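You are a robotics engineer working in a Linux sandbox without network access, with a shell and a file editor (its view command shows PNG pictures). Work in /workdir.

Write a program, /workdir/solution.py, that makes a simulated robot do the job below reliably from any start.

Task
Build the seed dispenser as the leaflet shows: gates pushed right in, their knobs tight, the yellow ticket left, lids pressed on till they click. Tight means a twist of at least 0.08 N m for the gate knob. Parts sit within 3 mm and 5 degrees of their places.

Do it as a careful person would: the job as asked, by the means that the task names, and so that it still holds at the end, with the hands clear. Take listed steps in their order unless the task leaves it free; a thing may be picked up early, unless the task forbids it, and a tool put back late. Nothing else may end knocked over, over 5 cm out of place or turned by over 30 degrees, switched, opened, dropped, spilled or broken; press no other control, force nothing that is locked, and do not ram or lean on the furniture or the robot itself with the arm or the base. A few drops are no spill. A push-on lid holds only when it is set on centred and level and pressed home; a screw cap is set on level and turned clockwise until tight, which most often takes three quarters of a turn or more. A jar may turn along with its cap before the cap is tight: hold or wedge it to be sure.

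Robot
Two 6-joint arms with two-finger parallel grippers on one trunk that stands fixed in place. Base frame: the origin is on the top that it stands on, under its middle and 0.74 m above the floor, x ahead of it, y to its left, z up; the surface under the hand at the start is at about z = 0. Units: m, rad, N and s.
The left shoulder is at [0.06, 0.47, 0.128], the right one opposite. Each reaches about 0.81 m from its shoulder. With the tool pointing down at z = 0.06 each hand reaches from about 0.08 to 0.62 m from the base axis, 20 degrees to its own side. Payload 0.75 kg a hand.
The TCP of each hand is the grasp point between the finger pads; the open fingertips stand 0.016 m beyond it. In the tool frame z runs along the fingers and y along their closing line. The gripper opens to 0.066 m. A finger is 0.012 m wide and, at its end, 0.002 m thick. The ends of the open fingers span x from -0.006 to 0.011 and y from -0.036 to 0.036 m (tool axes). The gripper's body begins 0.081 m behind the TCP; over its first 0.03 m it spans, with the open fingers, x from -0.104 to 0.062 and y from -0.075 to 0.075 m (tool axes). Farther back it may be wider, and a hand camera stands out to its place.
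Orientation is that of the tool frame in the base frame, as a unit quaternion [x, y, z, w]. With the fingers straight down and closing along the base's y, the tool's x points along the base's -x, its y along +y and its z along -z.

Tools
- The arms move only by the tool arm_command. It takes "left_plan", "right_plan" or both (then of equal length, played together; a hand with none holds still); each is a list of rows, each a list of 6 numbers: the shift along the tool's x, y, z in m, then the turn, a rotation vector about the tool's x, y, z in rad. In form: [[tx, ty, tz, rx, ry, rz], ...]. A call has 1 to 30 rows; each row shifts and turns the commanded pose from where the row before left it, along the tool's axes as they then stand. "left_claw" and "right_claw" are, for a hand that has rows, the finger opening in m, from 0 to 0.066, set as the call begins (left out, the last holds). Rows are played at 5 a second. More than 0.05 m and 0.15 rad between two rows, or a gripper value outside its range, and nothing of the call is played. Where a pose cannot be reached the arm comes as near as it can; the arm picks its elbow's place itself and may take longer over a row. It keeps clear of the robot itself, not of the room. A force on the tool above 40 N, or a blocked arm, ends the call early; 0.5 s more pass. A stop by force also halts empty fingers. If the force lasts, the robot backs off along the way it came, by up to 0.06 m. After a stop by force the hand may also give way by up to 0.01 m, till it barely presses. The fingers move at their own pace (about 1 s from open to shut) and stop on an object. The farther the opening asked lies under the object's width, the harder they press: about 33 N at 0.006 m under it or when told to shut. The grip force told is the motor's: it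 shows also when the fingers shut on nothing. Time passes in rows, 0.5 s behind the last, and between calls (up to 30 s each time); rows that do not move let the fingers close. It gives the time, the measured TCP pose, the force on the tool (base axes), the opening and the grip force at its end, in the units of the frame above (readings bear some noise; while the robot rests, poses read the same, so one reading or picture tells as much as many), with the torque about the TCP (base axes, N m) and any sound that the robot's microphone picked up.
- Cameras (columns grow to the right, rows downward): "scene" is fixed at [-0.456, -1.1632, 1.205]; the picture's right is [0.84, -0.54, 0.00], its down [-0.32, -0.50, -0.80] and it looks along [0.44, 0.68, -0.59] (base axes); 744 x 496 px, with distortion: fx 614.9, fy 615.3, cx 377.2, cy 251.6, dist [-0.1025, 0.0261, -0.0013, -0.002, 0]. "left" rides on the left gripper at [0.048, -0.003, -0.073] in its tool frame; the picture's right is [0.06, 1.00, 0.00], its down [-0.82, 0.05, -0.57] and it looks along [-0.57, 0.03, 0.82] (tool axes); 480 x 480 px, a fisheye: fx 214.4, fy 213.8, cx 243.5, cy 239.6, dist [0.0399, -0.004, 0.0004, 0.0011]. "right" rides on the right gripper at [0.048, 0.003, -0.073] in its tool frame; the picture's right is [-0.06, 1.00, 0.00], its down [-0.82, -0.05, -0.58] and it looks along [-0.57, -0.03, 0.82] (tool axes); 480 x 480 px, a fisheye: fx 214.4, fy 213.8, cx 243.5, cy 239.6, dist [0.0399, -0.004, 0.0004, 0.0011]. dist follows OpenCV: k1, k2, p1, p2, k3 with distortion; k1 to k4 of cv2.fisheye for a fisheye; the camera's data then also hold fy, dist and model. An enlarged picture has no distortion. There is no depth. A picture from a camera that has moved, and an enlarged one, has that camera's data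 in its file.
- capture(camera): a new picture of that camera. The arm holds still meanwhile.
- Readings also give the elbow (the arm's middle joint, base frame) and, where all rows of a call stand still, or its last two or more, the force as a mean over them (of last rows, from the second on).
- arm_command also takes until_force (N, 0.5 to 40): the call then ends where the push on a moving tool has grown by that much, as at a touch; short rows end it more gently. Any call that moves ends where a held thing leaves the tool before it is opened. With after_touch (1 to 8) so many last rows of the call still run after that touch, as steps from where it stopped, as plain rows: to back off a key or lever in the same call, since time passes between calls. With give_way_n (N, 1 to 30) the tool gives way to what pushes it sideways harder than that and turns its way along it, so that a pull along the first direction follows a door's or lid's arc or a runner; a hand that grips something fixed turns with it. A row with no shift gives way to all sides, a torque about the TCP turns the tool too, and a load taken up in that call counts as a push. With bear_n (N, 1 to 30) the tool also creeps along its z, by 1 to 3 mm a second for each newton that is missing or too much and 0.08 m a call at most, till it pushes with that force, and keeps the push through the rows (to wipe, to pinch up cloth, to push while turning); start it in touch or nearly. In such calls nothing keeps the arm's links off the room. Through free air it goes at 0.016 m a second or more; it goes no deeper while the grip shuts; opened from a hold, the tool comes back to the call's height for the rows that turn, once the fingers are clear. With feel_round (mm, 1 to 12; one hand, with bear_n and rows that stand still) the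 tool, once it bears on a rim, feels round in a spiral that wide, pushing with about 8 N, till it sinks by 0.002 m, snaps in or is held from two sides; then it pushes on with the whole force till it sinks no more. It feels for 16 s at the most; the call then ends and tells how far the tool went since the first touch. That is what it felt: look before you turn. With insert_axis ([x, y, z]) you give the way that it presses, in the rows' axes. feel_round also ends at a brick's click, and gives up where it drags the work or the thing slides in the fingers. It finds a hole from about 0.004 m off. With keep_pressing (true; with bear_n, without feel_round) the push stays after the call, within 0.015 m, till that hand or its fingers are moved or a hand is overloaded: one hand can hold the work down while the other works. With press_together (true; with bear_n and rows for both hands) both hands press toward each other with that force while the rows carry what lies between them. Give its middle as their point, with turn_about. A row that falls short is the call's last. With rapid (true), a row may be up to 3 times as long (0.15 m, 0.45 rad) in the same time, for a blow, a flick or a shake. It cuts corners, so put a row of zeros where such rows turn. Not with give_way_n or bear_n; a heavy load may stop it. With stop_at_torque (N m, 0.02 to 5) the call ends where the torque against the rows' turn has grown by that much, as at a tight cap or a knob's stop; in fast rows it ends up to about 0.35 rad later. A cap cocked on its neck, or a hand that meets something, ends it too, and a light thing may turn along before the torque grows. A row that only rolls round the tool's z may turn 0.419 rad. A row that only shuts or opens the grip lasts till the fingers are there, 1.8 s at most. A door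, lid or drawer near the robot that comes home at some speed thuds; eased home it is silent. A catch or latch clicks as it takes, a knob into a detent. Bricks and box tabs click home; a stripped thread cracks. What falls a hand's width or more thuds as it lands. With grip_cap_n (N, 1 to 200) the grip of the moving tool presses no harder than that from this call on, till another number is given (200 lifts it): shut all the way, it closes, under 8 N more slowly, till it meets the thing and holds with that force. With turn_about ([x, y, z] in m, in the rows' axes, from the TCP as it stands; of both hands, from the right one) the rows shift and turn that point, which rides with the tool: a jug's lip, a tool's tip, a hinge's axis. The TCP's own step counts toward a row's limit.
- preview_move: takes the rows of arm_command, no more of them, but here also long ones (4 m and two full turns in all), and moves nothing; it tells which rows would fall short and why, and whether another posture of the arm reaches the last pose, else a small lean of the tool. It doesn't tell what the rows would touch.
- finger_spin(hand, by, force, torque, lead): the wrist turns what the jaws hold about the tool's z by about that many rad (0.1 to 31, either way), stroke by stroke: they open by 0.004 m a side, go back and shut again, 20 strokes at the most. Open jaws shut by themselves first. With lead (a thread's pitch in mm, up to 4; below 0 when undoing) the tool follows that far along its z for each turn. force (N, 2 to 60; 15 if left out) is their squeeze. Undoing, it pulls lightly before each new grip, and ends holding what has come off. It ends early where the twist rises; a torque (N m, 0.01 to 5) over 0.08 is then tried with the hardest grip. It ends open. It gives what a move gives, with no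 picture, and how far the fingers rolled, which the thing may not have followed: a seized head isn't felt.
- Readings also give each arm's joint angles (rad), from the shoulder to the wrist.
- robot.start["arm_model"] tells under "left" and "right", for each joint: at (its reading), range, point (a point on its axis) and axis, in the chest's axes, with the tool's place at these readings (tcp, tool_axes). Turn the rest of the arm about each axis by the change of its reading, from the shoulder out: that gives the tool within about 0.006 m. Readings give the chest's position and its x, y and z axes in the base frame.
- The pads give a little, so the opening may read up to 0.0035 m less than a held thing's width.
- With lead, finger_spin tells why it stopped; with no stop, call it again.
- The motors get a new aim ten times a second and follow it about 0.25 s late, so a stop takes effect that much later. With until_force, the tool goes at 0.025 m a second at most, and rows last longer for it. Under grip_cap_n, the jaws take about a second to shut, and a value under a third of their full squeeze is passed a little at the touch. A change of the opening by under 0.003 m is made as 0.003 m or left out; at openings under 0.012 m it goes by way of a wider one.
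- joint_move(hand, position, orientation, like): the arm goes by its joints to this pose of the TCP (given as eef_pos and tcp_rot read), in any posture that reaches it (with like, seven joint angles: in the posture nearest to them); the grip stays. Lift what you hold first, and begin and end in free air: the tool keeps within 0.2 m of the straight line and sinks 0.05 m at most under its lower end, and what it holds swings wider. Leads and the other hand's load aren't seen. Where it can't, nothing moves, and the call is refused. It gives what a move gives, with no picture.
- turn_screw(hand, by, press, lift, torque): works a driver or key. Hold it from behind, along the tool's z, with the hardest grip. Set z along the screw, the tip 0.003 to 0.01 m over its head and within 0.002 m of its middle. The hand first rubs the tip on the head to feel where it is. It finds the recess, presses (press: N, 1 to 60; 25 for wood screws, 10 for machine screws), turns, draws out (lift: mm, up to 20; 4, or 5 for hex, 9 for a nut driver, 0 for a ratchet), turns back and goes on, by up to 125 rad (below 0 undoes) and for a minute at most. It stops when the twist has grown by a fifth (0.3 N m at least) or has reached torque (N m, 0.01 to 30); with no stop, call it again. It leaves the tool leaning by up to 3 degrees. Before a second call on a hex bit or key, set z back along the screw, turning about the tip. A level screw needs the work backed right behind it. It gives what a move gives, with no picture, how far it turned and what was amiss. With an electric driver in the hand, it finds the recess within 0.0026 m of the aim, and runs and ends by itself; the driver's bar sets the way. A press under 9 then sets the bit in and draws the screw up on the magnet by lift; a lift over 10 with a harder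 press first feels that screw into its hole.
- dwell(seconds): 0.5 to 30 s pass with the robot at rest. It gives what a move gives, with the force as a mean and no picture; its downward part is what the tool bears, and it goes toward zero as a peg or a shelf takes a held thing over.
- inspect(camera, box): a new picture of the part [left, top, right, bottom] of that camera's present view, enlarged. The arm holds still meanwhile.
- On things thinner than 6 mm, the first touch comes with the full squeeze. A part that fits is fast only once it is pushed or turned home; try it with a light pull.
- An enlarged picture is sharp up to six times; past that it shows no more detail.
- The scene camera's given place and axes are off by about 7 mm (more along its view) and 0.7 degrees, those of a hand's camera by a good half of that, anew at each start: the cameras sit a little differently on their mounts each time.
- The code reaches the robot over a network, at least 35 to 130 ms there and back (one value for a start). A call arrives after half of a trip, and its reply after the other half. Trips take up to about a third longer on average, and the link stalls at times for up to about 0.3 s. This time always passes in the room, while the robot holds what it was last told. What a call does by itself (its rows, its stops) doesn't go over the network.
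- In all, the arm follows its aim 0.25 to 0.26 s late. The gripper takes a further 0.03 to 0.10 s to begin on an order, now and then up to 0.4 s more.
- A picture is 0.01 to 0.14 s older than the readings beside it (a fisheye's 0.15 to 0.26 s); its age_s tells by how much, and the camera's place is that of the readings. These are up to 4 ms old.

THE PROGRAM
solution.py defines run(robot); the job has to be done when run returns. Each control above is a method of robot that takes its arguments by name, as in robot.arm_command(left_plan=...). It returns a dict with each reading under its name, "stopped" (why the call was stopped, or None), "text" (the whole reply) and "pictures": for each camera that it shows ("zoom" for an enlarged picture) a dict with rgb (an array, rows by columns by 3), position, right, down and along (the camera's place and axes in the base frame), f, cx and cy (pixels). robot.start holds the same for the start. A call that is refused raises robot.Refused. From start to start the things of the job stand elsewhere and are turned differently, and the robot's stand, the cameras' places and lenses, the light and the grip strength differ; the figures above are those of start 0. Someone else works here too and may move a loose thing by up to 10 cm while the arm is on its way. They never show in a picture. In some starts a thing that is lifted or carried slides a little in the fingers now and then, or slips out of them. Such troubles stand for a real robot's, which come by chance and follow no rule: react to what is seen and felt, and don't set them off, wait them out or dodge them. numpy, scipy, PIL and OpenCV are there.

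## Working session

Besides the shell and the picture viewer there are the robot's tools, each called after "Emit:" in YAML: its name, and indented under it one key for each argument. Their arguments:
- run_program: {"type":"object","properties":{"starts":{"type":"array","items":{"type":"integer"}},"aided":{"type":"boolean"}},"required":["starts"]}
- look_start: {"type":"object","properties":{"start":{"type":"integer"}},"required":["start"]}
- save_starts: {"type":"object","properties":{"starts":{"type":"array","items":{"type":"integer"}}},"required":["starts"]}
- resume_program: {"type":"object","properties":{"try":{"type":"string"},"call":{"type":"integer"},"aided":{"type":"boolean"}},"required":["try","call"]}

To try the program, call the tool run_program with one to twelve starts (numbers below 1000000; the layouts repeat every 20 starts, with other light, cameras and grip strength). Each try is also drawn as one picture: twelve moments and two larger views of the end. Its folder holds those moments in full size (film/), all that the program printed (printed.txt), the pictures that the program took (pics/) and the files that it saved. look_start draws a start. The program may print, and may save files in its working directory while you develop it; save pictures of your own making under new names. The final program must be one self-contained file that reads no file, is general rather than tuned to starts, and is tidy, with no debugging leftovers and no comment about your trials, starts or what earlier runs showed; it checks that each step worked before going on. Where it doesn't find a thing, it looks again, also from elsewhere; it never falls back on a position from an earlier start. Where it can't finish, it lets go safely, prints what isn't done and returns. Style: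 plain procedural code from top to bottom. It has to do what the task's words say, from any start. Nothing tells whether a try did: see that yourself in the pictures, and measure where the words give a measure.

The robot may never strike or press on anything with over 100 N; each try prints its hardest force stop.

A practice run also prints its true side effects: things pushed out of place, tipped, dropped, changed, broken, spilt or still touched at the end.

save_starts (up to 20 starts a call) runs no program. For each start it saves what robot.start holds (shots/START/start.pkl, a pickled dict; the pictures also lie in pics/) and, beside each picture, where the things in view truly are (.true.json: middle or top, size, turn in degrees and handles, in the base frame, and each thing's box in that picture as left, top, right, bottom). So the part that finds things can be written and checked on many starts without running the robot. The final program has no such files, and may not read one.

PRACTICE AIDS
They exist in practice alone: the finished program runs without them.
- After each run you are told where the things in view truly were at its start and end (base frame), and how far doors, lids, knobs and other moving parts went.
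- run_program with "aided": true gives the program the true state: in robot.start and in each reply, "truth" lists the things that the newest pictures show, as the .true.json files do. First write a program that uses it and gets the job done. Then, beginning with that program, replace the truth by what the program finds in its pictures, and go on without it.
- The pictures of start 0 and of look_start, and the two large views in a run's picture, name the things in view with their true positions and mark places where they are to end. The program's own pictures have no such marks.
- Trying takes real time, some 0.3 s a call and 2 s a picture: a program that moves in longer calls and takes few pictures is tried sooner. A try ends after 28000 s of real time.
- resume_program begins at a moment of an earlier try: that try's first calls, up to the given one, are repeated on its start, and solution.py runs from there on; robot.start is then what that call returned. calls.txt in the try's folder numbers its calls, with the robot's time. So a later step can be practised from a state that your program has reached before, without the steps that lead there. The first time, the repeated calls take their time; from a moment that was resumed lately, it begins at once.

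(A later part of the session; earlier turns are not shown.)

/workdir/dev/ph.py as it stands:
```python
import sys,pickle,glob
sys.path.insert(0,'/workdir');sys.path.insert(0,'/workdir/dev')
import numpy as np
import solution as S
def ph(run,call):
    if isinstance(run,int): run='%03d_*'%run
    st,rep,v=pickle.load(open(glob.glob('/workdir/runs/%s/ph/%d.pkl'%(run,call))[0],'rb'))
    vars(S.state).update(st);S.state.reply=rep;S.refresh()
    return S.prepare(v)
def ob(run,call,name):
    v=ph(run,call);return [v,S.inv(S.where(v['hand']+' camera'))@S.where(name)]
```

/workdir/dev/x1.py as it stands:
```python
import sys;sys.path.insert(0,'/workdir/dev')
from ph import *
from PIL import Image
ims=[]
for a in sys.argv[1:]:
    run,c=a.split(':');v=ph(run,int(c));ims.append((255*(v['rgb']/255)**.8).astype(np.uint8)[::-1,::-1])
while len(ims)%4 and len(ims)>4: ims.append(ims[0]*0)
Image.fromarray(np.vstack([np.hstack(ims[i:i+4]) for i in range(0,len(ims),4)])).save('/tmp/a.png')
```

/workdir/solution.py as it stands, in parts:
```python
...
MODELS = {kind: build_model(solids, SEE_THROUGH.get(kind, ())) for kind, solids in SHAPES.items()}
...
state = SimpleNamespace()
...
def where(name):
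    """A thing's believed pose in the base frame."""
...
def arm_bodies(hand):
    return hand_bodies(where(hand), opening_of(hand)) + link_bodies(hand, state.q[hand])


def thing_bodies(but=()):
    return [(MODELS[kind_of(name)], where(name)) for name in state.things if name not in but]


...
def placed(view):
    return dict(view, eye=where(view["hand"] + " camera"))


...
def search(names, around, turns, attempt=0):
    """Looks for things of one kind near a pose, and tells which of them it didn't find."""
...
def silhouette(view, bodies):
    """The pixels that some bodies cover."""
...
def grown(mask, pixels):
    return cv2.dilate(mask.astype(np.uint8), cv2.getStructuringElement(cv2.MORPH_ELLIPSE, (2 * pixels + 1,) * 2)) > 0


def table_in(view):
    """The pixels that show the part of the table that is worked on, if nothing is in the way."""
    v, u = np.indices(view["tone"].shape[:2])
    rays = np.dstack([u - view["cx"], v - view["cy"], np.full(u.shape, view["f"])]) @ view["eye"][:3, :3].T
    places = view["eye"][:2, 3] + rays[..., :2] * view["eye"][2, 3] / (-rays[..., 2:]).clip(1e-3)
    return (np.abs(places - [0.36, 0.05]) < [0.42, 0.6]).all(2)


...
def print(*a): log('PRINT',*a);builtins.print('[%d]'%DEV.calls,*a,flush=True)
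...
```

```bash
cd /workdir; python dev/x1.py 043_start5:194 043_start5:198 043_start7:93 043_start7:107 043_start10:92 043_start10:102 043_start10:104 043_start8:199; grep -h "STRAY" -A1 runs/043_start[0-468]/log.txt | grep -B1 "EXAMINE True" | grep STRAY | cut -c1-90
```

```text
(no output)
```

View /tmp/a.png

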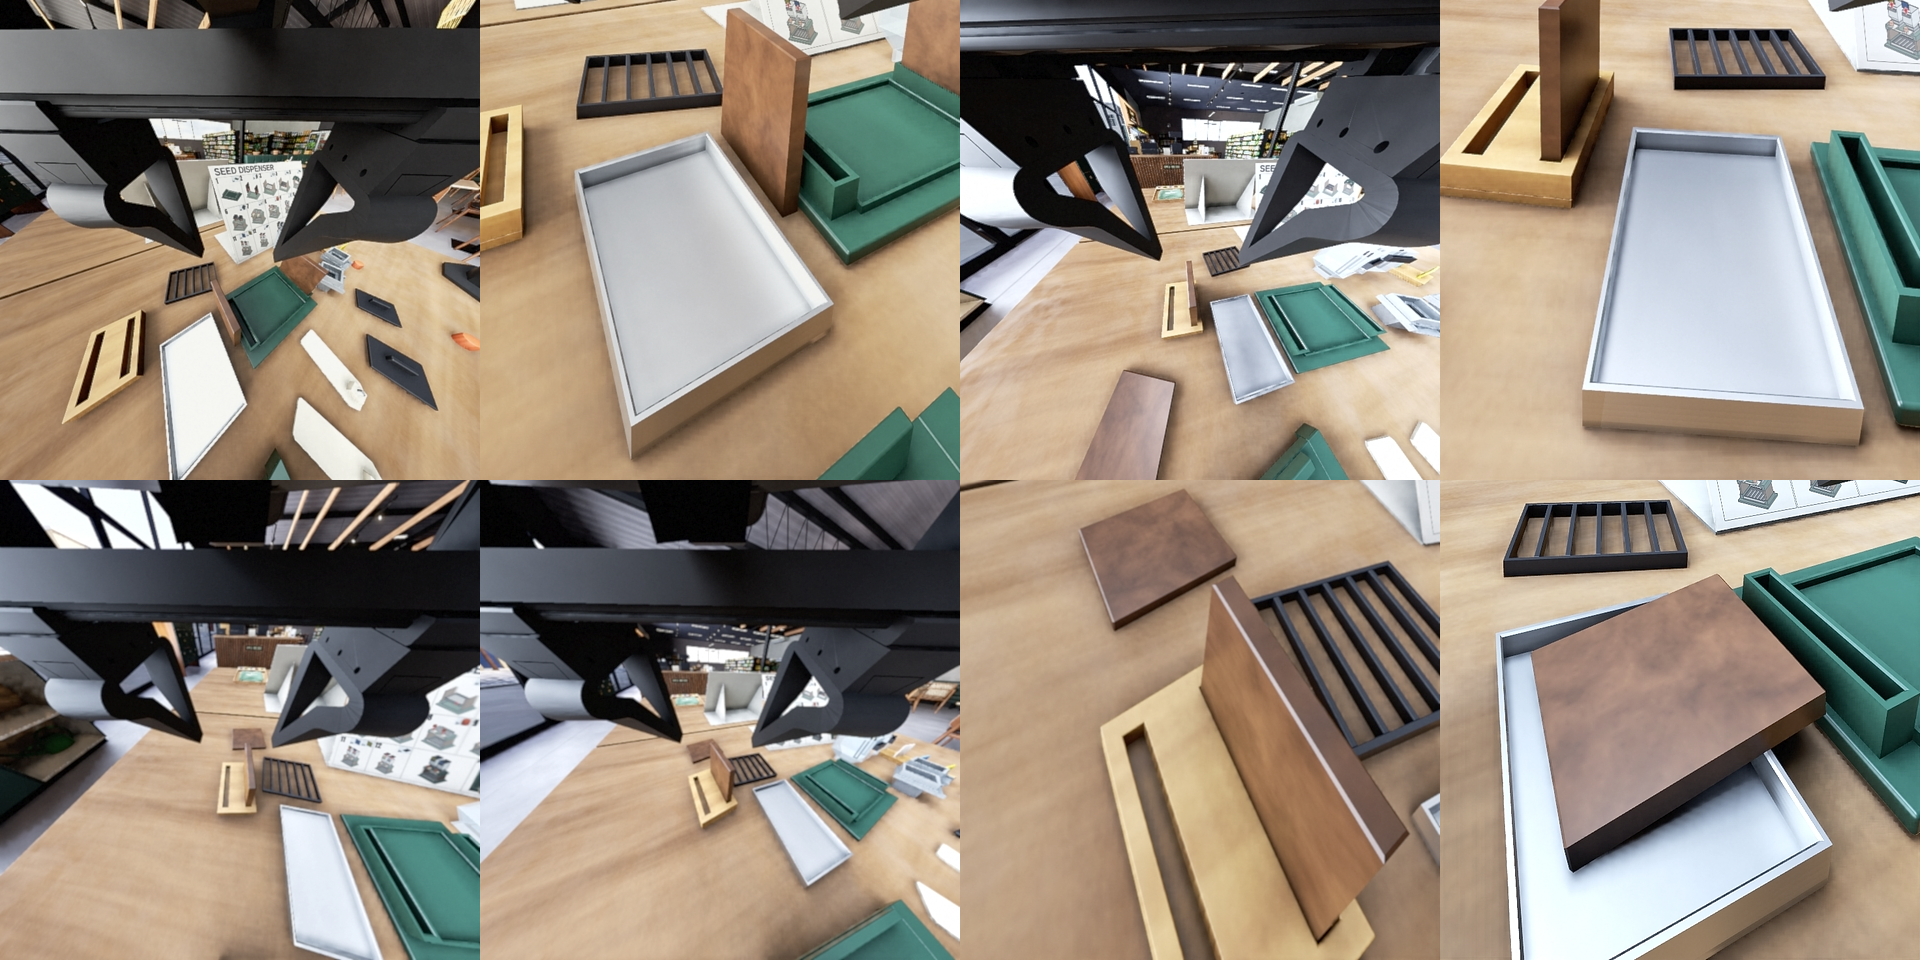

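```bash
cd /workdir; cat dev/ph.py; cat > /tmp/t.py <<'E'
import sys,glob,re;sys.path.insert(0,'/workdir/dev')
from ph import *
import solution as S
rows=[]
for log in sorted(glob.glob('/workdir/runs/04[03]_start*/log.txt')):
    run=log.split('/')[3]
    m=re.search(r'\[(\d+) \d+s\]   support panel',open(log).read())
    for c in (int(m[1]),):
        v=S.placed(ph(run,c))
        tones=cv2.GaussianBlur(np.log(v['rgb'].astype(np.float32)+10),(0,0),1.2)
        bodies=S.thing_bodies()+state.furniture+S.arm_bodies('left')[:3]
        bare=S.table_in(v)&~S.grown(S.silhouette(v,bodies),6)&(v['rgb'][...,0]<=251)
        pan=~S.grown(~S.silhouette(v,[(MODELS['panel'],where(n)) for n in('panel 1','panel 2')]),4)&~S.grown(S.silhouette(v,S.arm_bodies('left')[:3]),6)
        f=lambda mask:[np.percentile((tones@np.float32(w))[mask],[5,50,95]).round(2) for w in ([1,0,-1],[1,-2,1],[1,-1,0],[0,1,0])]
        if bare.sum()>100: print(run,'T',*f(bare),'\n            P',*f(pan))
E
python /tmp/t.py
```

```text
import sys,pickle,glob
sys.path.insert(0,'/workdir');sys.path.insert(0,'/workdir/dev')
import numpy as np
import solution as S
def ph(run,call):
    if isinstance(run,int): run='%03d_*'%run
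    st,rep,v=pickle.load(open(glob.glob('/workdir/runs/%s/ph/%d.pkl'%(run,call))[0],'rb'))
    vars(S.state).update(st);S.state.reply=rep;S.refresh()
    return S.prepare(v)
def ob(run,call,name):
    v=ph(run,call);return [v,S.inv(S.where(v['hand']+' camera'))@S.where(name)]Traceback (most recent call last):
  File "/tmp/t.py", line 10, in <module>
    tones=cv2.GaussianBlur(np.log(v['rgb'].astype(np.float32)+10),(0,0),1.2)
          ^^^
NameError: name 'cv2' is not defined
```

```bash
cd /workdir; ls; ls src dev; wc -l src/*.py; cat /tmp/t.py
```

```text
__pycache__
dev
log.txt
pics
runs
shots
solution.py
src
start0
dev:
base.py
build.sh
cal1.pkl
cal2.pkl
drop.py
edge.py
exp1.py
exp2.py
exp3.py
exp4.py
exp5.py
fall_test.py
geom.py
go.sh
gridv.py
kin.py
lean_test.py
lg.sh
main.py
mock.py
models0.py
mont.py
ov.sh
par.json
pfit.py
ph.py
plan_test.py
rec.sh
src_030
src_032
src_033
src_034
src_035
src_036
src_037
src_040
src_042
stats.py
sub.py
t1.py
t10.py
t2.py
t3.py
t4.py
t5.py
t6.py
t7.py
t8.py
t9.py
tools.py
u1.py
u2.py
u3.py
u4.py
u5.py
u6.py
unused.py
v1.py
v2.py
w1.py
x1.py
z_dev.py

src:
a_geom.py
b_parts.py
c_kin.py
d_edge.py
e_belief.py
f_move.py
g_look.py
h_find.py
h_stray.py
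i_plan.py
j_take.py
k_fit.py
m_main.py
   197 src/a_geom.py
   103 src/b_parts.py
    87 src/c_kin.py
   219 src/d_edge.py
   168 src/e_belief.py
   313 src/f_move.py
   225 src/g_look.py
   146 src/h_find.py
   148 src/h_stray.py
   273 src/i_plan.py
   222 src/j_take.py
   284 src/k_fit.py
   113 src/m_main.py
  2498 total
import sys,glob,re;sys.path.insert(0,'/workdir/dev')
from ph import *
import solution as S
rows=[]
for log in sorted(glob.glob('/workdir/runs/04[03]_start*/log.txt')):
    run=log.split('/')[3]
    m=re.search(r'\[(\d+) \d+s\]   support panel',open(log).read())
    for c in (int(m[1]),):
        v=S.placed(ph(run,c))
        tones=cv2.GaussianBlur(np.log(v['rgb'].astype(np.float32)+10),(0,0),1.2)
        bodies=S.thing_bodies()+state.furniture+S.arm_bodies('left')[:3]
        bare=S.table_in(v)&~S.grown(S.silhouette(v,bodies),6)&(v['rgb'][...,0]<=251)
        pan=~S.grown(~S.silhouette(v,[(MODELS['panel'],where(n)) for n in('panel 1','panel 2')]),4)&~S.grown(S.silhouette(v,S.arm_bodies('left')[:3]),6)
        f=lambda mask:[np.percentile((tones@np.float32(w))[mask],[5,50,95]).round(2) for w in ([1,0,-1],[1,-2,1],[1,-1,0],[0,1,0])]
        if bare.sum()>100: print(run,'T',*f(bare),'\n            P',*f(pan))
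```

```bash
cd /workdir; cat src/h_stray.py; cat src/m_main.py
```

```text
# ---------------------------------------------------------------- finding what has fallen or been moved

ANYHOW, FALLEN = spread(20, 15), spread((4, 4, 6), (6, 6, 4))
KNOCKED = spread((3, 3, 0.01), (0.01, 0.01, 4))


def silhouette(view, bodies):
    """The pixels that some bodies cover."""
    mask = np.zeros(view["tone"].shape[:2], np.uint8)
    for model, T in bodies:
        for corners in model["solids"]:
            X = carry(inv(view["eye"]) @ T, corners)
            if (X[:, 2] > 0.01).mean() > 0.4:
                X[:, 2] = X[:, 2].clip(0.01)
                cv2.fillConvexPoly(mask, cv2.convexHull(project(view, X).clip(-3000, 3000).astype(np.int32)), 1)
    return mask > 0


def grown(mask, pixels):
    return cv2.dilate(mask.astype(np.uint8), cv2.getStructuringElement(cv2.MORPH_ELLIPSE, (2 * pixels + 1,) * 2)) > 0


def table_in(view):
    """The pixels that show the part of the table that is worked on, if nothing is in the way."""
    v, u = np.indices(view["tone"].shape[:2])
    rays = np.dstack([u - view["cx"], v - view["cy"], np.full(u.shape, view["f"])]) @ view["eye"][:3, :3].T
    places = view["eye"][:2, 3] + rays[..., :2] * view["eye"][2, 3] / (-rays[..., 2:]).clip(1e-3)
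    return (np.abs(places - [0.36, 0.05]) < [0.42, 0.6]).all(2)


def search_view(view, name):
    """Readies a picture for the search for a thing. It tells where bare table should show and where that has a strange
    colour instead. Edges count for less on bare table, and where known things account for them."""
    group = with_contents(name)
    anchor(view, group, 6)
    view = dict(placed(view), bodies=bodies_before(view, group), wooden=kind_of(name) in WOODEN)
    known, glaring = grown(silhouette(view, view["bodies"]), 4), view["rgb"][..., 0] > 251
    bare = table_in(view) & ~known & ~glaring
    tones = cv2.GaussianBlur(np.log(view["rgb"].astype(np.float32) + 10), (0, 0), 1.2)
    warmth, tint = tones @ np.float32([1, 0, -1]), tones @ np.float32([1, -2, 1])
    wood, cast = (np.percentile(warmth[bare], 65), np.median(tint[bare])) if bare.any() else (0.0, 0.0)
    like_wood = (warmth > 0.45 * wood) & (warmth < wood + 0.6) & (np.abs(tint - cast) < 0.12)
    strange = grown(~grown(~bare | like_wood, 2), 2)
    weight = np.where(view["wooden"] | glaring | grown(strange, 8), 1, np.where(known, 0.7, 0.3)).astype(np.float32)
    weight[silhouette(view, state.furniture)] *= 0.5
    for model, T in thing_bodies(group):
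        for u, v in gather([view], model, T, in_the_way(view["eye"][:3, 3], model, T, view["bodies"]))[0]["uv"]:
            cv2.circle(weight, (round(u), round(v)), 3, 0.2, -1)
    blobs = cv2.connectedComponents(grown(strange, 3).astype(np.uint8))[1] * strange
    return dict(view, bare=bare, blobs=blobs, unexplained=weight, around=as_obstacles(thing_bodies(group) + state.furniture))


def covers_blobs(view, model, T):
    """How well a model's outline agrees with the blobs of strange colour that it touches, from 0 to 1."""
    outline = silhouette(view, [(model, T)])
    hit = outline & (view["blobs"] > 0)
    missed = np.isin(view["blobs"], np.unique(view["blobs"][hit])) & grown(outline, 25) & ~outline
    return (hit.sum() + 0.06 * outline.sum()) / ((outline & view["bare"]).sum() + missed.sum() + 0.1 * outline.sum() + 1)


def stray_fit(view, model, T, cov):
    """A fit whose merit also tells whether it suits the colours, and whether it neither floats nor sinks into anything."""
    found = fit([view], model, T, cov, in_the_way(view["eye"][:3, 3], model, T, view["bodies"]))
    colour = 0 if view["wooden"] else covers_blobs(view, model, found["pose"]) - 0.8
    gap = abs(clearance([(model, found["pose"])], view["around"]))
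    return dict(found, merit=merit_of(found, view, model) + 0.3 * colour - 12 * np.clip(gap - 0.003, 0, 0.02))


def stray_fits(view, name, around, reach, leaning):
    """Fits of a thing near a pose in each way that it may lie, also on other things. The best come first."""
    kind, model, kept = kind_of(name), body_of(with_contents(name)), []
    lies = [raised(T, height) for T in resting_poses(kind) for height in (0, 0.02)] + (leaning_poses(kind) if leaning else [])
    likely = sweep(view, model, [around @ T for T in lies], reach, 180 if kind in TOPPLED else 90, step_for(model))
    fits = [stray_fit(view, model, T, in_own_axes(T, FALLEN, middle_of(model))) for T in islice(likely, 24)]
    for found in sorted(fits, key=lambda found: -found["merit"]):
        if all(apart(model, found["pose"], other["pose"]) > 0.003 for other in kept):
            kept.append(found)
    return kept[:6]


def look_near(name, around, reach, attempt):
    """A picture of the table near a pose, by a hand that is free if there is one within reach."""
    size, hand = radius_of(body_of(with_contents(name))), nearer_hand(around[:3, 3])
    hand = other_hand(hand) if held_in(hand) and abs(around[1, 3]) < 0.2 else hand
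    park(other_hand(hand))
    view = look_over(around[:3, 3], reach + 0.8 * size, 2 * size, attempt, hand, 0.27)
    return view and search_view(view, name)


def look_from_aside(name, T, first):
    """One more picture of a thing that seems to lie at T, from well away from where the first was taken."""
    hand, model = first["hand"], body_of(with_contents(name))

    def worth(tool):
        eye = carry(tool, state.value[hand + " camera"][:3, 3])
        shown = shown_share(eye, model, T, thing_bodies(with_contents(name)) + state.furniture)
        return shown + min(0.4, 3 * np.linalg.norm(eye - first["eye"][:3, 3]))

    travel(hand, max(viewpoints(hand, carry(T, middle_of(model)), 0.1 + 2 * radius_of(model), 35) + [where(hand)], key=worth))
    return search_view(photograph(hand, carry(T, corners_of(model)), 0.2), name)


def examine(name, around, attempt):
    """Looks closely from two sides at a place where a thing may lie. Tells whether it is there."""
    def on_both(T, views):
        fits = [stray_fit(view, model, T, spread(2.5, 2)) for view in views]
        return {"pose": fits[-1]["pose"], "merit": np.mean([found["merit"] for found in fits])}

    kind, model = kind_of(name), body_of(with_contents(name))
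    first = look_near(name, around, 0.03, attempt)
    fits = stray_fits(first, name, around, 0.04, True) if first else []
    if not fits or fits[0]["merit"] < LIKENESS[kind] - 0.25:
        return False
    views = [first, look_from_aside(name, fits[0]["pose"], first)]
    fits += stray_fits(views[1], name, around, 0.04, True)
    best = max((on_both(found["pose"], views) for found in fits), key=lambda found: found["merit"])
    best = max([best] + [on_both(best["pose"] @ turned, views) for turned in LOOKALIKES.get(kind, ())], key=lambda found: found["merit"])
    if best["merit"] < LIKENESS[kind] - 0.13:
        return False
    T = best["pose"]
    flat = T[2, 2] > np.cos(4 * DEG) and abs(T[2, 3]) < 0.004
    believe(name, None, level(T) if flat else T, spread((3, 3, 0.2), (0.1, 0.1, 3)) if flat else spread(2, 2))
    sense(views[1], with_contents(name), spread(0.5, 0.5))
    return True


def find_again(name):
    """Searches outward for a thing from where it was last, and makes sure of it from close by."""
    middle, tried = middle_of(body_of(with_contents(name))), []
    start = level(where(name) @ pose(*middle))
    for other in state.things:
        if state.parent[other] is None and other != "foot" and np.linalg.norm((where(other) - start)[:2, 3]) < 0.15:
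            loosen(other, in_own_axes(where(other), KNOCKED, (0, 0, 0)))
    for attempt, around in enumerate(outward_from(start)):
        view = look_near(name, around, 0.12, attempt if attempt < 2 else 0)
        for found in stray_fits(view, name, around, 0.12, False) if view else ():
            at = carry(found["pose"], middle)[:2]
            if found["merit"] > 0.35 * LIKENESS[kind_of(name)] and all(np.linalg.norm(at - other) > 0.03 for other in tried):
                tried.append(at)
                believe(name, None, found["pose"], ANYHOW)
                if examine(name, pose(*at, 0, yaw_of(start)), attempt % 2):
                    return
        if attempt == 0:
            tried.clear()
    believe(name, None, start @ pose(*-middle * [1, 1, 0]), ANYHOW)
    raise Trouble("can't find the " + kind_of(name))


# ---------------------------------------------------------------- the job

def back_off(hand):
    """Draws an empty hand back from whatever it was at, and up over whatever may have fallen."""
    if opening_of(hand) < 0.06:
        set_claw(hand, max(opening_of(hand) + 0.012, state.grip[hand].opening if hand in state.grip else 0))
    for back, up in ((0.04, 0), (0, min(0.08, 0.16 - where(hand)[2, 3]))):
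        T = raised(backed(where(hand), back), up)
        if back + up > 0 and joints_to(hand, T) is not None:
            glide(hand, T, 0.009)


def recover(seat=None):
    """Finds out what the hands still hold, and where the things are that have gone astray."""
    for hand in HANDS:
        regain_aim(hand)
        relax(hand)
        send(hand, [state.aim[hand]], rest=3)
        for name in held_in(hand):
            if fills_grip(hand, state.grip[hand]):
                loosen(name, about_pinch(name, SLIDING))
            elif seat and is_near(name, seat):
                believe(name, seat.holder, seat.pose, spread(2, 2))
            else:
                believe(name, None, level(where(name)), ANYHOW)
                state.astray.add(name)
        if not held_in(hand) and not state.parked[hand]:
            back_off(hand)
    for name in held_in("left") if seat and state.astray else ():
        if is_fast(name, seat):
            believe(name, seat.holder, seat.pose, spread(2, 2))
            back_off("left")
        else:
            draw_out(name, seat)
    for name in sorted(state.astray):
        find_again(name)
        state.astray.remove(name)


def mount(seat):
    """One step of the leaflet."""
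    if (seat.kind, seat.side) not in state.mounted:
        names = [name for name in state.things if kind_of(name) == seat.kind and name not in state.mounted.values()]
        if seat.kind == "ticket":
            names = [state.tickets[seat.side]]
        fallen = [name for name in names if state.parent[name] is None and not stands(where(name))]
        install("left", fetch(fallen or names, seat), seat)


def persist(step, *seat):
    """Does a step, and tries it again after each trouble. Tells whether it got done."""
    state.clicked = False
    for attempt in range(9):
        try:
            if attempt:
                recover(*seat)
            step(*seat)
            return True
        except (Trouble, state.robot.Refused, np.linalg.LinAlgError) as trouble:
            print("Trouble: %s." % trouble.args[0])
            state.astray.update(trouble.args[1:] if isinstance(trouble, Trouble) else ())
    return False


def empty_hands(seat):
    """Sets down what the hands still hold."""
    for name in held_in("left") + held_in("right"):
        if seat and is_fast(name, seat):
            believe(name, seat.holder, seat.pose, spread(2, 2))
            withdraw("left")
        else:
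            if seat:
                draw_out(name, seat)
            set_aside(name)


def leave():
    """Takes the hands clear. What they couldn't set down is lowered onto whatever lies below."""
    for hand in HANDS:
        for name in held_in(hand):
            lower = [joints_to(hand, raised(where(hand), -depth)) for depth in np.arange(0.003, 0.4, 0.003)]
            free = list(takewhile(lambda q: q is not None and arm_clearance(hand, q, obstacles_for(hand)) > 0, lower))
            if free:
                glide(hand, true_tool(hand, free[-1]), 0.006, rest=2)
            believe(name, None, where(name), ANYHOW)
            back_off(hand)
        park(hand)


def run(robot):
    start_beliefs(robot)
    seat = None
    if persist(survey):
        for kind, side in LEAFLET:
            seat = seat_for(kind, side)
            if not persist(mount, seat):
                break
            if kind == "knob":
                persist(push_gate, seat_for("gate", side))
    state.astray.clear()
    if persist(empty_hands, seat):
        for side in SIDES:
            if ("knob", side) in state.mounted and not persist(push_gate, seat_for("gate", side)):
                state.doubts.append(state.mounted["gate", side])
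    state.astray.clear()
    persist(leave)
    for kind, side in LEAFLET:
        part = {1: "left ", -1: "right ", 0: ""}[side] + kind
        if (kind, side) not in state.mounted:
            print("Not done: the %s." % part)
        elif state.mounted[kind, side] in state.doubts:
            print("The %s may not sit right." % part)
    print("%d of %d parts are mounted." % (len(state.mounted) - 1, len(LEAFLET)))
```

```bash
cd /workdir; cat src/b_parts.py; cat src/j_take.py
```

```text
# ---------------------------------------------------------------- the parts (mm; x away from the front, y left, z up)

def ring(x, radius, count):
    return [(x + radius * np.cos(a), radius * np.sin(a)) for a in np.arange(count) * 2 * np.pi / count]


SIDES = (1, -1)
SHAPES = {
    "foot": [slab(0, 0, 139, 199, 0, 12)] + frame(0, 0, 107, 148, 102, 142, 12, 17)
    + [wall for s in SIDES for wall in frame(0, s * 84, 98.8, 20.8, 90.8, 12.8, 12, 36, 1)],
    "panel": [slab(0, 0, 90, 12, 1, 111) + slab(0, 0, 88, 10, 0, 112)],
    "pan": [slab(0, 0, 100, 140, 0, 4)] + frame(0, 0, 100, 140, 95.6, 135.6, 0, 18),
    "grid": frame(0, 0, 93, 133, 85.5, 126, 0, 13) + [slab(0, k * 21.2, 93, 4, 0, 13) for k in range(-2, 3)],
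    "bracket": [box(-49, 49, -26.3, 26.3, 15.5, 30), box(41, 45, -59, 59, 30, 48)]
    + [solid for s in SIDES for solid in (box(s * 18.8, s * 49, -94, 94, 15.5, 30), box(-49, 49, s * 63.7, s * 94, 15.5, 30),
                                          box(-49, 49, s * 74.6, s * 94, 0, 30))],
    "spout": frame(0, 0, 36, 36, 28, 28, 0, 36) + frame(0, 0, 56, 56, 28, 28, 36, 39.6)
    + frame(0, 0, 56, 56, 28, 28, 45.2, 49) + frame(0, 0, 49, 49, 41, 41, 49, 64, 1)
    + [box(-38, -28, -28, 28, 36, 39.6), box(22, 28, -28, 28, 39.6, 45.2)]
    + [prism([(-38, s * 28), (-38, s * 23), (-34, s * 20.5), (28, s * 20.5), (28, s * 28)], 39.6, 45.2) for s in SIDES],
    "gate": [prism([(x, s * y) for x, y in ((-49, 12), (-39, 20), (46, 20), (49, 17)) for s in SIDES], 0, 3.8),
             slab(-36, 0, 15.7, 15.7, 3.8, 17), prism(ring(-36, 3, 6), 17, 27)],
    "knob": [[(x, y, z) for radius, z in ((13, 0), (12.1, 19)) for x, y in ring(0, radius, 12)], prism(ring(0, 3.6, 12), -0.2, 1)],
    "hopper": frame(-42.6, 0, 9.8, 50, 3.8, 43.8, 88.5, 104, 0.8) + [slab(-42.6, 0, 9.8, 50, 88.5, 90.5)]
    + [[(-22 + k * x, s * y, z) for x, z in ((1.9, 40), (4.9, 40), (4.9, 107), (3.9, 107), (1.9, 105)) for y in (22, 26)]
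       for k in SIDES for s in SIDES],
    "pane": [slab(0, 0, 3, 51, 0, 62)],
    "ticket": [slab(0, 0, 3, 43, 0, 45)],
    "lid": [slab(0, 0, 68.5, 50.5, 0, 6.5), slab(0, 0, 75.6, 57.6, 6.5, 8.9), slab(0, 0, 30.3, 6.9, 8.9, 23)],
    "block": [slab(0, 0, 112, 80, 0, 23.6)],
    "rack": [slab(0, 0, 151, 65, 0, 15.7)],
}
SEE_THROUGH = {"hopper": frame(0, 0, 76, 58, 70, 52, 40, 115) + frame(0, 0, 40, 40, 34, 34, 0, 15.7)
               + [slab(0, 0, 40, 40, 15.7, 15.7)[::2] + slab(0, 0, 76, 58, 40, 40)[::2]]}
MODELS = {kind: build_model(solids, SEE_THROUGH.get(kind, ())) for kind, solids in SHAPES.items()}
# Only the rims of the knob and of its hole show as edges, not its flutes.
MODELS["knob"] = build_model(SHAPES["knob"], spacing=1.0)
RIMS = np.abs(MODELS["knob"]["tangents"][:, 2]) < 0.5
MODELS["knob"].update({key: MODELS["knob"][key][RIMS] for key in ("points", "tangents")})

# What stands in the two holders at the start.
CONTENTS = {
    "block": [("panel 1", pose(0, 0.024, 0.006)), ("panel 2", pose(0, -0.024, 0.006))],
    "rack": [(name, pose(x, 0, 0.006)) for name, x in
             (("ticket 1", -0.06), ("ticket 2", -0.02), ("pane 1", 0.02), ("pane 2", 0.06))],
}

# How a part that has toppled may lie (pitch and roll).
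TOPPLED = {"hopper": [(0, 90), (0, -90), (90, 0), (-79, 0), (180, 0)], "knob": [(90, 0), (180, 0)], "pane": [(90, 0)], "ticket": [(90, 0)],
           "spout": [(0, 74), (0, -74), (0, 90), (0, -90), (74, 0), (90, 0), (-60, 0), (180, 0)], "panel": [(0, 90), (90, 0)]}
# The turns after which a part looks much as before, though it isn't the same.
LOOKALIKES = {"spout": [pose(yaw=90), pose(yaw=180), pose(yaw=270)], "hopper": [pose(yaw=180)], "gate": [pose(yaw=180)],
              "bracket": [pose(yaw=180)], "knob": [pose(0, 0, 0.019, roll=180)]}
# What has the table's colour.
WOODEN = ("panel", "block", "rack")

# The hand in the tool frame. A finger's y counts outward from its tip's face.
FINGER_LINES = [((8.95, 0, 16), (-1.14, 0, 16)), ((-1.14, 0, 16), (-19.08, 5.02, -36)),
                ((9, 1.38, 16), (14.22, 13.14, -10)), ((8.95, 0, 16), (15.97, 3.88, -20)),
                ((2.8, 1.76, -1.69), (6.25, 3.75, -20)), ((2.8, 1.76, -1.69), (-7.07, 4.57, -30))]
FINGER = [[(x, y, 16.3) for x in (-1.5, 9.3) for y in (0, 1.6)] + [(x, y, -45) for x in (-23, 25) for y in (5.5, 27)],
          box(-24, 28, 6, 28, -81, -45)]
PINCH = pose(-0.004, 0, -0.011)
FINGERS = {s: build_model([np.multiply(solid, (1, s, 1)) for solid in FINGER], spacing=3.5) for s in SIDES}
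PALM = build_model([box(-23, 23, -75, 75, -118, -81), box(20, 62, -10, 10, -106, -82), box(-108, -20, -24, 24, -152, -105),
                    box(-30, 30, -36, 36, -230, -118)], spacing=9)
ARM_LINK = build_model([box(-34, 34, -34, 34, 20, 330)], spacing=20)
LEAFLET_STAND = build_model([[(x, y, z) for x, z in ((0, 0), (148, 257), (296, 0)) for y in (-210, 210)]], spacing=6)
POLE = build_model([prism(ring(-4, 52, 12), 0, 45), slab(-4, 0, 72, 72, 45, 105), prism(ring(-4, 34, 6), 105, 1000)], spacing=40)
ARM_FOOT = build_model([prism(ring(0, 100, 10), 0, 60)], spacing=30)
PATCH = build_model([prism(ring(0, 150, 8), -2, 0)], spacing=30)


def kind_of(name):
    return name.split()[0]


def on_table(model, attitude):
    """The pose in which a model that is turned like this touches the table with its middle over the origin."""
    T = attitude @ pose(*-middle_of(model))
    return pose(0, 0, -carry(T, model["points"])[:, 2].min()) @ T


def resting_poses(kind):
    """The poses in which a part may lie on the bare table, the upright one first."""
    return [on_table(MODELS[kind], pose(pitch=pitch, roll=roll)) for pitch, roll in [(0, 0)] + TOPPLED.get(kind, [])]


def leaning_poses(kind):
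    """Poses in which a part may lean on something, some 25 degrees apart."""
    slopes = [(pitch, around) for pitch in range(22, 170, 23) for around in np.linspace(0, 360, round(14 * np.sin(pitch * DEG)), False)]
    return [on_table(MODELS[kind], pose(pitch=pitch) @ pose(yaw=around)) for pitch, around in slopes if kind in TOPPLED or pitch < 50]


def finger_creases(opening):
    """The creases of both fingers that the hand's own camera sees."""
    lines = np.array([np.add(line, (0, opening / MM / 2, 0)) * (1, s, 1) for line in FINGER_LINES for s in SIDES]) * MM
    way = lines[:, 1] - lines[:, 0]
    points = (lines[:, :1] + np.linspace(0.06, 0.97, 20)[:, None] * way[:, None]).reshape(-1, 3)
    return {"points": points, "tangents": np.repeat(way / np.linalg.norm(way, axis=1, keepdims=True), 20, 0),
            "opaque": (), "milky": (), "low": points.min(0), "high": points.max(0)}


# ---------------------------------------------------------------- taking and leaving parts

JUST_TAKEN = spread((1.5, 0.3, 1.5), (1, 2, 1))
SLIDING = spread((1, 0.1, 1), (0.3, 1.2, 0.3))
NUDGED = spread((0.7, 0.7, 0.01), (0.01, 0.01, 0.4))


def standing_on(name):
    """The thing on the table that carries a part, or the part itself."""
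    return name if state.parent[name] in (None,) + HANDS else standing_on(state.parent[name])


def check_facing(view, name):
    """Makes sure which way a part faces that looks much the same from several sides."""
    turns = [np.eye(4)] + LOOKALIKES.get(kind_of(name), [])
    supports = [support_for(view, name, where(name) @ turned) for turned in turns]
    if max(supports) > supports[0] + 10:
        believe(name, state.parent[name], state.value[name] @ turns[np.argmax(supports)], spread(1.5, 1.5))
        raise Trouble("the %s faces another way" % kind_of(name))


def look_at_loose(hand, name):
    """Learns the exact place of a part that is to be taken."""
    base = standing_on(name)
    if state.parent[base] is None:
        loosen(base, in_own_axes(where(base), NUDGED, (0, 0, 0)))
    view = photograph(hand, outline_of(with_contents(base)), 0.1)
    for thing in dict.fromkeys([base, name]):
        if not sense(view, with_contents(thing)) and state.parent[base] is None:
            raise Trouble("the %s is not where it was" % kind_of(thing), thing)
    check_facing(view, name)


def fills_grip(hand, grip, spare=0.0):
    return max(0.001, grip.width - 0.004) < opening_of(hand) < grip.width + 0.003 + spare


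def check_held(hand, name):
    """Makes sure that a part is still in the fingers, and looks how it lies in them."""
    if not fills_grip(hand, state.grip[hand]):
        raise Trouble("the %s has left the fingers" % kind_of(name))
    sense_together([photograph(hand, outline_of([name]), 0.1)], name)


def close_on(hand, name, grip, turned):
    """Shuts the fingers on a part, which they draw to their middle and turn their way."""
    set_claw(hand, 0.0)
    if not fills_grip(hand, grip, 0.007 * (kind_of(name) == "panel")):
        grip.cost += 2
        raise Trouble("the fingers missed the " + kind_of(name), *([name] if state.parent[name] is None else []))
    off = untwist(PINCH @ inv(where(hand)) @ where(name) @ turned @ grip.tool @ inv(PINCH)) * [1, 0, 1, 0, 1, 0]
    state.value[name] = inv(PINCH) @ twist(off) @ PINCH @ inv(grip.tool)
    believe(name, hand, state.value[name], about_pinch(name, JUST_TAKEN))
    state.grip[hand] = grip


def grasp(hand, name, grip, turned):
    """Goes to a part, looking again on the way, and shuts the fingers on it."""
    def goal(distance):
        return backed(where(name) @ turned @ grip.tool, distance)

    travel(hand, goal(0.06), claw=grip.opening)
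    look_at_loose(hand, name)
    glide(hand, goal(0.03), rest=2)
    look_at_loose(hand, name)
    nudge(hand, goal(0.024))
    nudge(hand, goal(0.019))
    glide(hand, goal(0.003), 0.006)
    steer(hand, goal(0), within=1.2, tries=3)
    close_on(hand, name, grip, turned)


def take(hand, name, grip, turned, height=0.04):
    """Picks a loose part up and lifts it clear."""
    park(other_hand(hand))
    grasp(hand, name, grip, turned)
    glide(hand, raised(where(hand), height), 0.008, rest=2)
    check_held(hand, name)


def take_by_edge(name):
    """Picks up a panel that lies too flat for the fingers to go along its faces. They pinch a raised edge
    at a slant, and it turns up between them as they lift it. Tells whether there was such an edge."""
    obstacles, options = obstacles_for("left", other_arm=False), []
    for hand, grip, turned, slant in product(HANDS, all_grips("panel"), turns_of("panel"), (-32, -24, -12, 12, 24, 32)):
        turned = turned @ grip.tool @ inv(PINCH) @ pose(roll=slant) @ PINCH @ inv(grip.tool)
        cost = strain_at(hand, where(name) @ turned, grip, obstacles, 0.002) + grip.cost + abs(slant) / 12
        options.append((cost, hand, grip, turned))
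    cost, hand, grip, turned = min(options, key=lambda option: option[0])
    if cost < np.inf:
        take(hand, name, grip, turned, 0.08)
    return cost < np.inf


def withdraw(hand):
    set_claw(hand, state.grip[hand].opening)
    clear = backed(where(hand), 0.045)
    glide(hand, raised(where(hand), 0.045) if joints_to(hand, clear) is None else clear, 0.009, rest=2)


def put_down(hand, name, T):
    """Sets a held part down on the table."""
    park(other_hand(hand))
    travel(hand, raised(T, 0.03) @ inv(state.value[name]))
    loosen(name, about_pinch(name, SLIDING))
    check_held(hand, name)
    glide(hand, raised(T, 0.004) @ inv(state.value[name]), 0.006)
    for height in (0.001, -0.0015):
        nudge(hand, raised(T, height) @ inv(state.value[name]))
    relax(hand)
    if stands(T):
        believe(name, None, level(where(name)), spread((2, 2, 0.2), (0.1, 0.1, 2)))
    else:
        believe(name, None, where(name), in_own_axes(T, FALLEN, middle_of(MODELS[kind_of(name)])))
    withdraw(hand)
    look_at_loose(hand, name)


def any_hold(name):
    return [(0, hand, grip) for hand in HANDS for grip in all_grips(kind_of(name))]


def set_aside(name):
    step = plan_moves(name, any_hold(name), 0)
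    if step.cost == np.inf:
        raise Trouble("there is no room to set the %s down" % kind_of(name))
    put_down(step.hand, name, step.pose)


def make_room(name, goals):
    """Moves a loose part away that keeps the hands from another. Tells whether there was one to move."""
    loose = [other for other in state.things if state.parent[other] is None and other != name and kind_of(other) in GRIPS]
    loose.sort(key=lambda other: np.linalg.norm((where(other) - where(name))[:2, 3]))
    for count in range(1, 5):
        wanted = plan_moves(name, goals, 1.5, loose[:count])
        if wanted.cost < np.inf:
            step = plan_moves(loose[count - 1], any_hold(loose[count - 1]), 9)
            if step.cost < np.inf:
                take(step.hand, step.name, step.grip, inv(where(step.name)) @ step.pose)
                state.keep_out = [(PATCH, pose(*where(name)[:2, 3]))]
                set_aside(step.name)
                state.keep_out = []
                return True
    return False


def bring(names, goals):
    """Gets one of some like parts into one of the holds that will do. Tells which part it is."""
    for moves in range(12):
        held = [name for name in names if state.parent[name] in HANDS]
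        step = min((plan_moves(name, goals, 1.5 + moves / 2) for name in held or names), key=lambda step: step.cost)
        if step.cost == np.inf:
            if held or not (kind_of(names[0]) == "panel" and take_by_edge(names[0]) or make_room(names[0], goals)):
                break
        elif held:
            put_down(step.hand, step.name, step.pose)
        else:
            take(step.hand, step.name, step.grip, inv(where(step.name)) @ step.pose)
            if step.last:
                return step.name
    raise Trouble("no hand can take the " + kind_of(names[0]), *(name for name in names if state.parent[name] is None))


def hand_over(name, offers):
    """Passes a part to the other hand, which takes it by one of some grips."""
    giver = state.parent[name]
    meeting = best_meeting(name, giver, hold_on(name), offers)
    if meeting.cost == np.inf:
        raise Trouble("the hands can't meet")
    travel(giver, meeting.tool)
    loosen(name, about_pinch(name, SLIDING))
    check_held(giver, name)
    grasp(other_hand(giver), name, meeting.grip, meeting.turned)
    withdraw(giver)
    check_held(other_hand(giver), name)


def take_back(name, seat):
    """Takes hold again of a part that doesn't sit right in its seat."""
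    grip = grip_in_seat(name, seat)
    if grip is None:
        state.mounted[seat.kind, seat.side] = name
        state.doubts.append(name)
        raise Trouble("the fingers can't get at the " + seat.kind)
    grasp("left", name, grip, np.eye(4))


def draw_out(name, seat):
    """Takes a held part that is at its seat straight back out."""
    if is_near(name, seat):
        way = where(seat.holder)[:3, :3] @ seat.out * (seat.approach - offset_from(name, seat)[0])
        glide("left", pose(*way) @ where("left"), 0.006, rest=2)


def fetch(names, seat):
    """Gets one of some like parts into the left hand, held so that it can be mounted. Tells which it is."""
    kind = kind_of(names[0])
    mounting = mounting_grips(kind, seat, names)
    if not mounting:
        raise Trouble("the %s's seat is out of reach" % kind)
    for name in held_in("left") + held_in("right"):
        if name not in names:
            set_aside(name)
    for name in names:
        if state.parent[name] == seat.holder:
            take_back(name, seat)
    for name in held_in("left"):
        if is_fast(name, seat):
            return name
        draw_out(name, seat)
        if can_mount(name, seat):
            return name
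    if kind not in GIVING_GRIPS:
        return bring(names, [(cost, "left", grip) for cost, grip in mounting])
    for name in held_in("left"):
        hand_over(name, giving_grips(name, mounting))
    if not held_in("right"):
        bring(names, [(cost, "right", grip) for cost, grip in giving_grips(names[0], mounting)])
    hand_over(held_in("right")[0], mounting)
    return held_in("left")[0]
```

```bash
cd /workdir; sed -i 's/^import solution as S/import solution as S, cv2\nfrom solution import state, MODELS, where/' /tmp/t.py; cat dev/ph.py; timeout 500 python /tmp/t.py 2>&1 | tail -50
```

```text
import sys,pickle,glob
sys.path.insert(0,'/workdir');sys.path.insert(0,'/workdir/dev')
import numpy as np
import solution as S
def ph(run,call):
    if isinstance(run,int): run='%03d_*'%run
    st,rep,v=pickle.load(open(glob.glob('/workdir/runs/%s/ph/%d.pkl'%(run,call))[0],'rb'))
    vars(S.state).update(st);S.state.reply=rep;S.refresh()
    return S.prepare(v)
def ob(run,call,name):
    v=ph(run,call);return [v,S.inv(S.where(v['hand']+' camera'))@S.where(name)]
040_start80 T [0.08 0.13 0.38] [-0.14 -0.11 -0.06] [-0.02  0.01  0.14] [3.82 5.15 5.23] 
            P [-0.14  0.13  1.05] [-0.42  0.02  0.06] [-0.07  0.09  0.37] [3.2  4.55 5.1 ]
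040_start81 T [0.42 0.49 0.58] [-0.04 -0.01  0.05] [0.2  0.24 0.31] [3.51 5.   5.1 ] 
            P [0.47 0.73 1.11] [-0.18  0.05  0.2 ] [0.28 0.4  0.53] [3.25 3.99 4.9 ]
040_start82 T [0.25 0.32 0.4 ] [-0.09 -0.05 -0.01] [0.09 0.13 0.18] [4.22 5.07 5.19] 
            P [0.02 0.75 1.11] [-0.36 -0.06  0.13] [0.05 0.33 0.46] [2.94 4.13 4.92]
040_start83 T [0.29 0.34 0.45] [-0.1  -0.07 -0.02] [0.11 0.13 0.21] [4.32 5.17 5.24] 
            P [0.14 0.85 1.18] [-0.4  -0.05  0.11] [0.11 0.37 0.45] [3.33 3.99 4.91]
040_start84 T [0.48 0.55 0.66] [-0.08 -0.05  0.  ] [0.21 0.25 0.32] [3.93 4.97 5.07] 
            P [0.39 0.85 1.22] [-0.23  0.05  0.21] [0.28 0.43 0.6 ] [3.03 3.89 4.63]
040_start85 T [0.47 0.55 0.67] [-0.15 -0.11 -0.05] [0.16 0.22 0.31] [4.55 5.1  5.26] 
            P [0.48 0.92 1.18] [-0.31 -0.08  0.1 ] [0.28 0.41 0.45] [3.83 4.37 4.65]
040_start86 T [0.37 0.42 0.52] [-0.07 -0.03  0.01] [0.16 0.2  0.25] [4.4  4.94 5.07] 
            P [0.06 0.75 1.02] [-0.25 -0.    0.14] [0.09 0.36 0.43] [3.71 4.12 4.74]
040_start87 T [0.34 0.42 0.56] [-0.09 -0.06 -0.01] [0.14 0.17 0.27] [4.77 5.2  5.3 ] 
            P [0.34 0.85 1.07] [-0.22 -0.    0.14] [0.24 0.4  0.45] [4.11 4.46 4.79]
040_start88 T [0.32 0.44 0.56] [-0.1  -0.07 -0.02] [0.12 0.18 0.26] [4.72 5.16 5.31] 
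            P [0.36 0.85 1.03] [-0.25 -0.03  0.12] [0.24 0.38 0.43] [4.03 4.38 4.72]
040_start89 T [0.32 0.37 0.49] [-0.07 -0.05 -0.01] [0.13 0.16 0.23] [4.66 5.29 5.37] 
            P [0.08 0.76 1.22] [-0.38 -0.04  0.13] [0.09 0.34 0.49] [3.41 4.59 5.09]
040_start90 T [0.33 0.42 0.51] [-0.09 -0.05  0.01] [0.13 0.2  0.25] [4.63 5.14 5.33] 
            P [0.11 0.59 1.06] [-0.27  0.08  0.12] [0.09 0.33 0.4 ] [3.81 4.41 5.18]
040_start91 T [0.44 0.5  0.58] [-0.12 -0.09 -0.04] [0.17 0.2  0.26] [4.13 5.02 5.15] 
            P [0.2  0.58 1.06] [-0.26  0.06  0.1 ] [0.13 0.33 0.43] [3.46 4.26 4.89]
043_start0 T [0.32 0.38 0.55] [-0.09 -0.07 -0.03] [0.13 0.15 0.25] [4.41 5.3  5.36] 
            P [0.15 0.36 1.29] [-0.41  0.07  0.12] [0.11 0.24 0.54] [3.21 4.71 5.17]
043_start1 T [0.36 0.43 0.5 ] [-0.05 -0.02  0.04] [0.16 0.21 0.26] [4.1  5.11 5.27] 
            P [0.12 0.64 1.15] [-0.29  0.09  0.27] [0.13 0.35 0.58] [2.99 4.02 4.78]
043_start10 T [0.36 0.42 0.49] [-0.05 -0.01  0.03] [0.16 0.21 0.25] [4.51 4.97 5.19] 
            P [0.11 0.34 1.1 ] [-0.26  0.12  0.16] [0.11 0.24 0.42] [3.76 4.44 5.06]
043_start2 T [0.39 0.47 0.56] [-0.04 -0.    0.08] [0.19 0.23 0.29] [3.01 4.86 5.01] 
            P [0.4  0.71 1.04] [-0.14  0.13  0.28] [0.28 0.38 0.58] [2.55 4.19 4.45]
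043_start3 T [0.43 0.53 0.66] [-0.1  -0.08  0.01] [0.17 0.23 0.33] [3.78 4.99 5.1 ] 
            P [0.61 1.01 1.38] [-0.29  0.    0.38] [0.36 0.5  0.68] [2.64 3.92 4.48]
043_start4 T [0.44 0.52 0.61] [-0.09 -0.06 -0.  ] [0.18 0.23 0.29] [4.23 4.94 5.07] 
            P [0.24 0.86 1.24] [-0.3   0.02  0.21] [0.19 0.4  0.62] [2.95 3.9  4.58]
043_start5 T [0.45 0.55 0.66] [-0.13 -0.09 -0.02] [0.16 0.23 0.32] [4.47 4.99 5.18] 
            P [0.56 0.89 1.16] [-0.26 -0.03  0.11] [0.32 0.42 0.47] [3.89 4.28 4.6 ]
043_start6 T [0.62 0.7  0.81] [-0.12 -0.08 -0.03] [0.27 0.31 0.38] [3.4  4.78 4.93] 
            P [0.69 0.96 1.27] [-0.24 -0.01  0.12] [0.35 0.48 0.62] [3.07 3.94 4.78]
043_start7 T [0.32 0.4  0.52] [-0.09 -0.05  0.01] [0.13 0.17 0.26] [4.69 5.23 5.34] 
            P [0.48 0.68 1.07] [-0.23  0.04  0.14] [0.28 0.36 0.42] [3.82 4.5  4.95]
043_start8 T [0.28 0.39 0.46] [-0.07 -0.05  0.  ] [0.11 0.17 0.22] [4.55 5.07 5.24] 
            P [0.19 0.74 1.01] [-0.28 -0.01  0.15] [0.16 0.34 0.39] [3.85 4.23 4.61]
```

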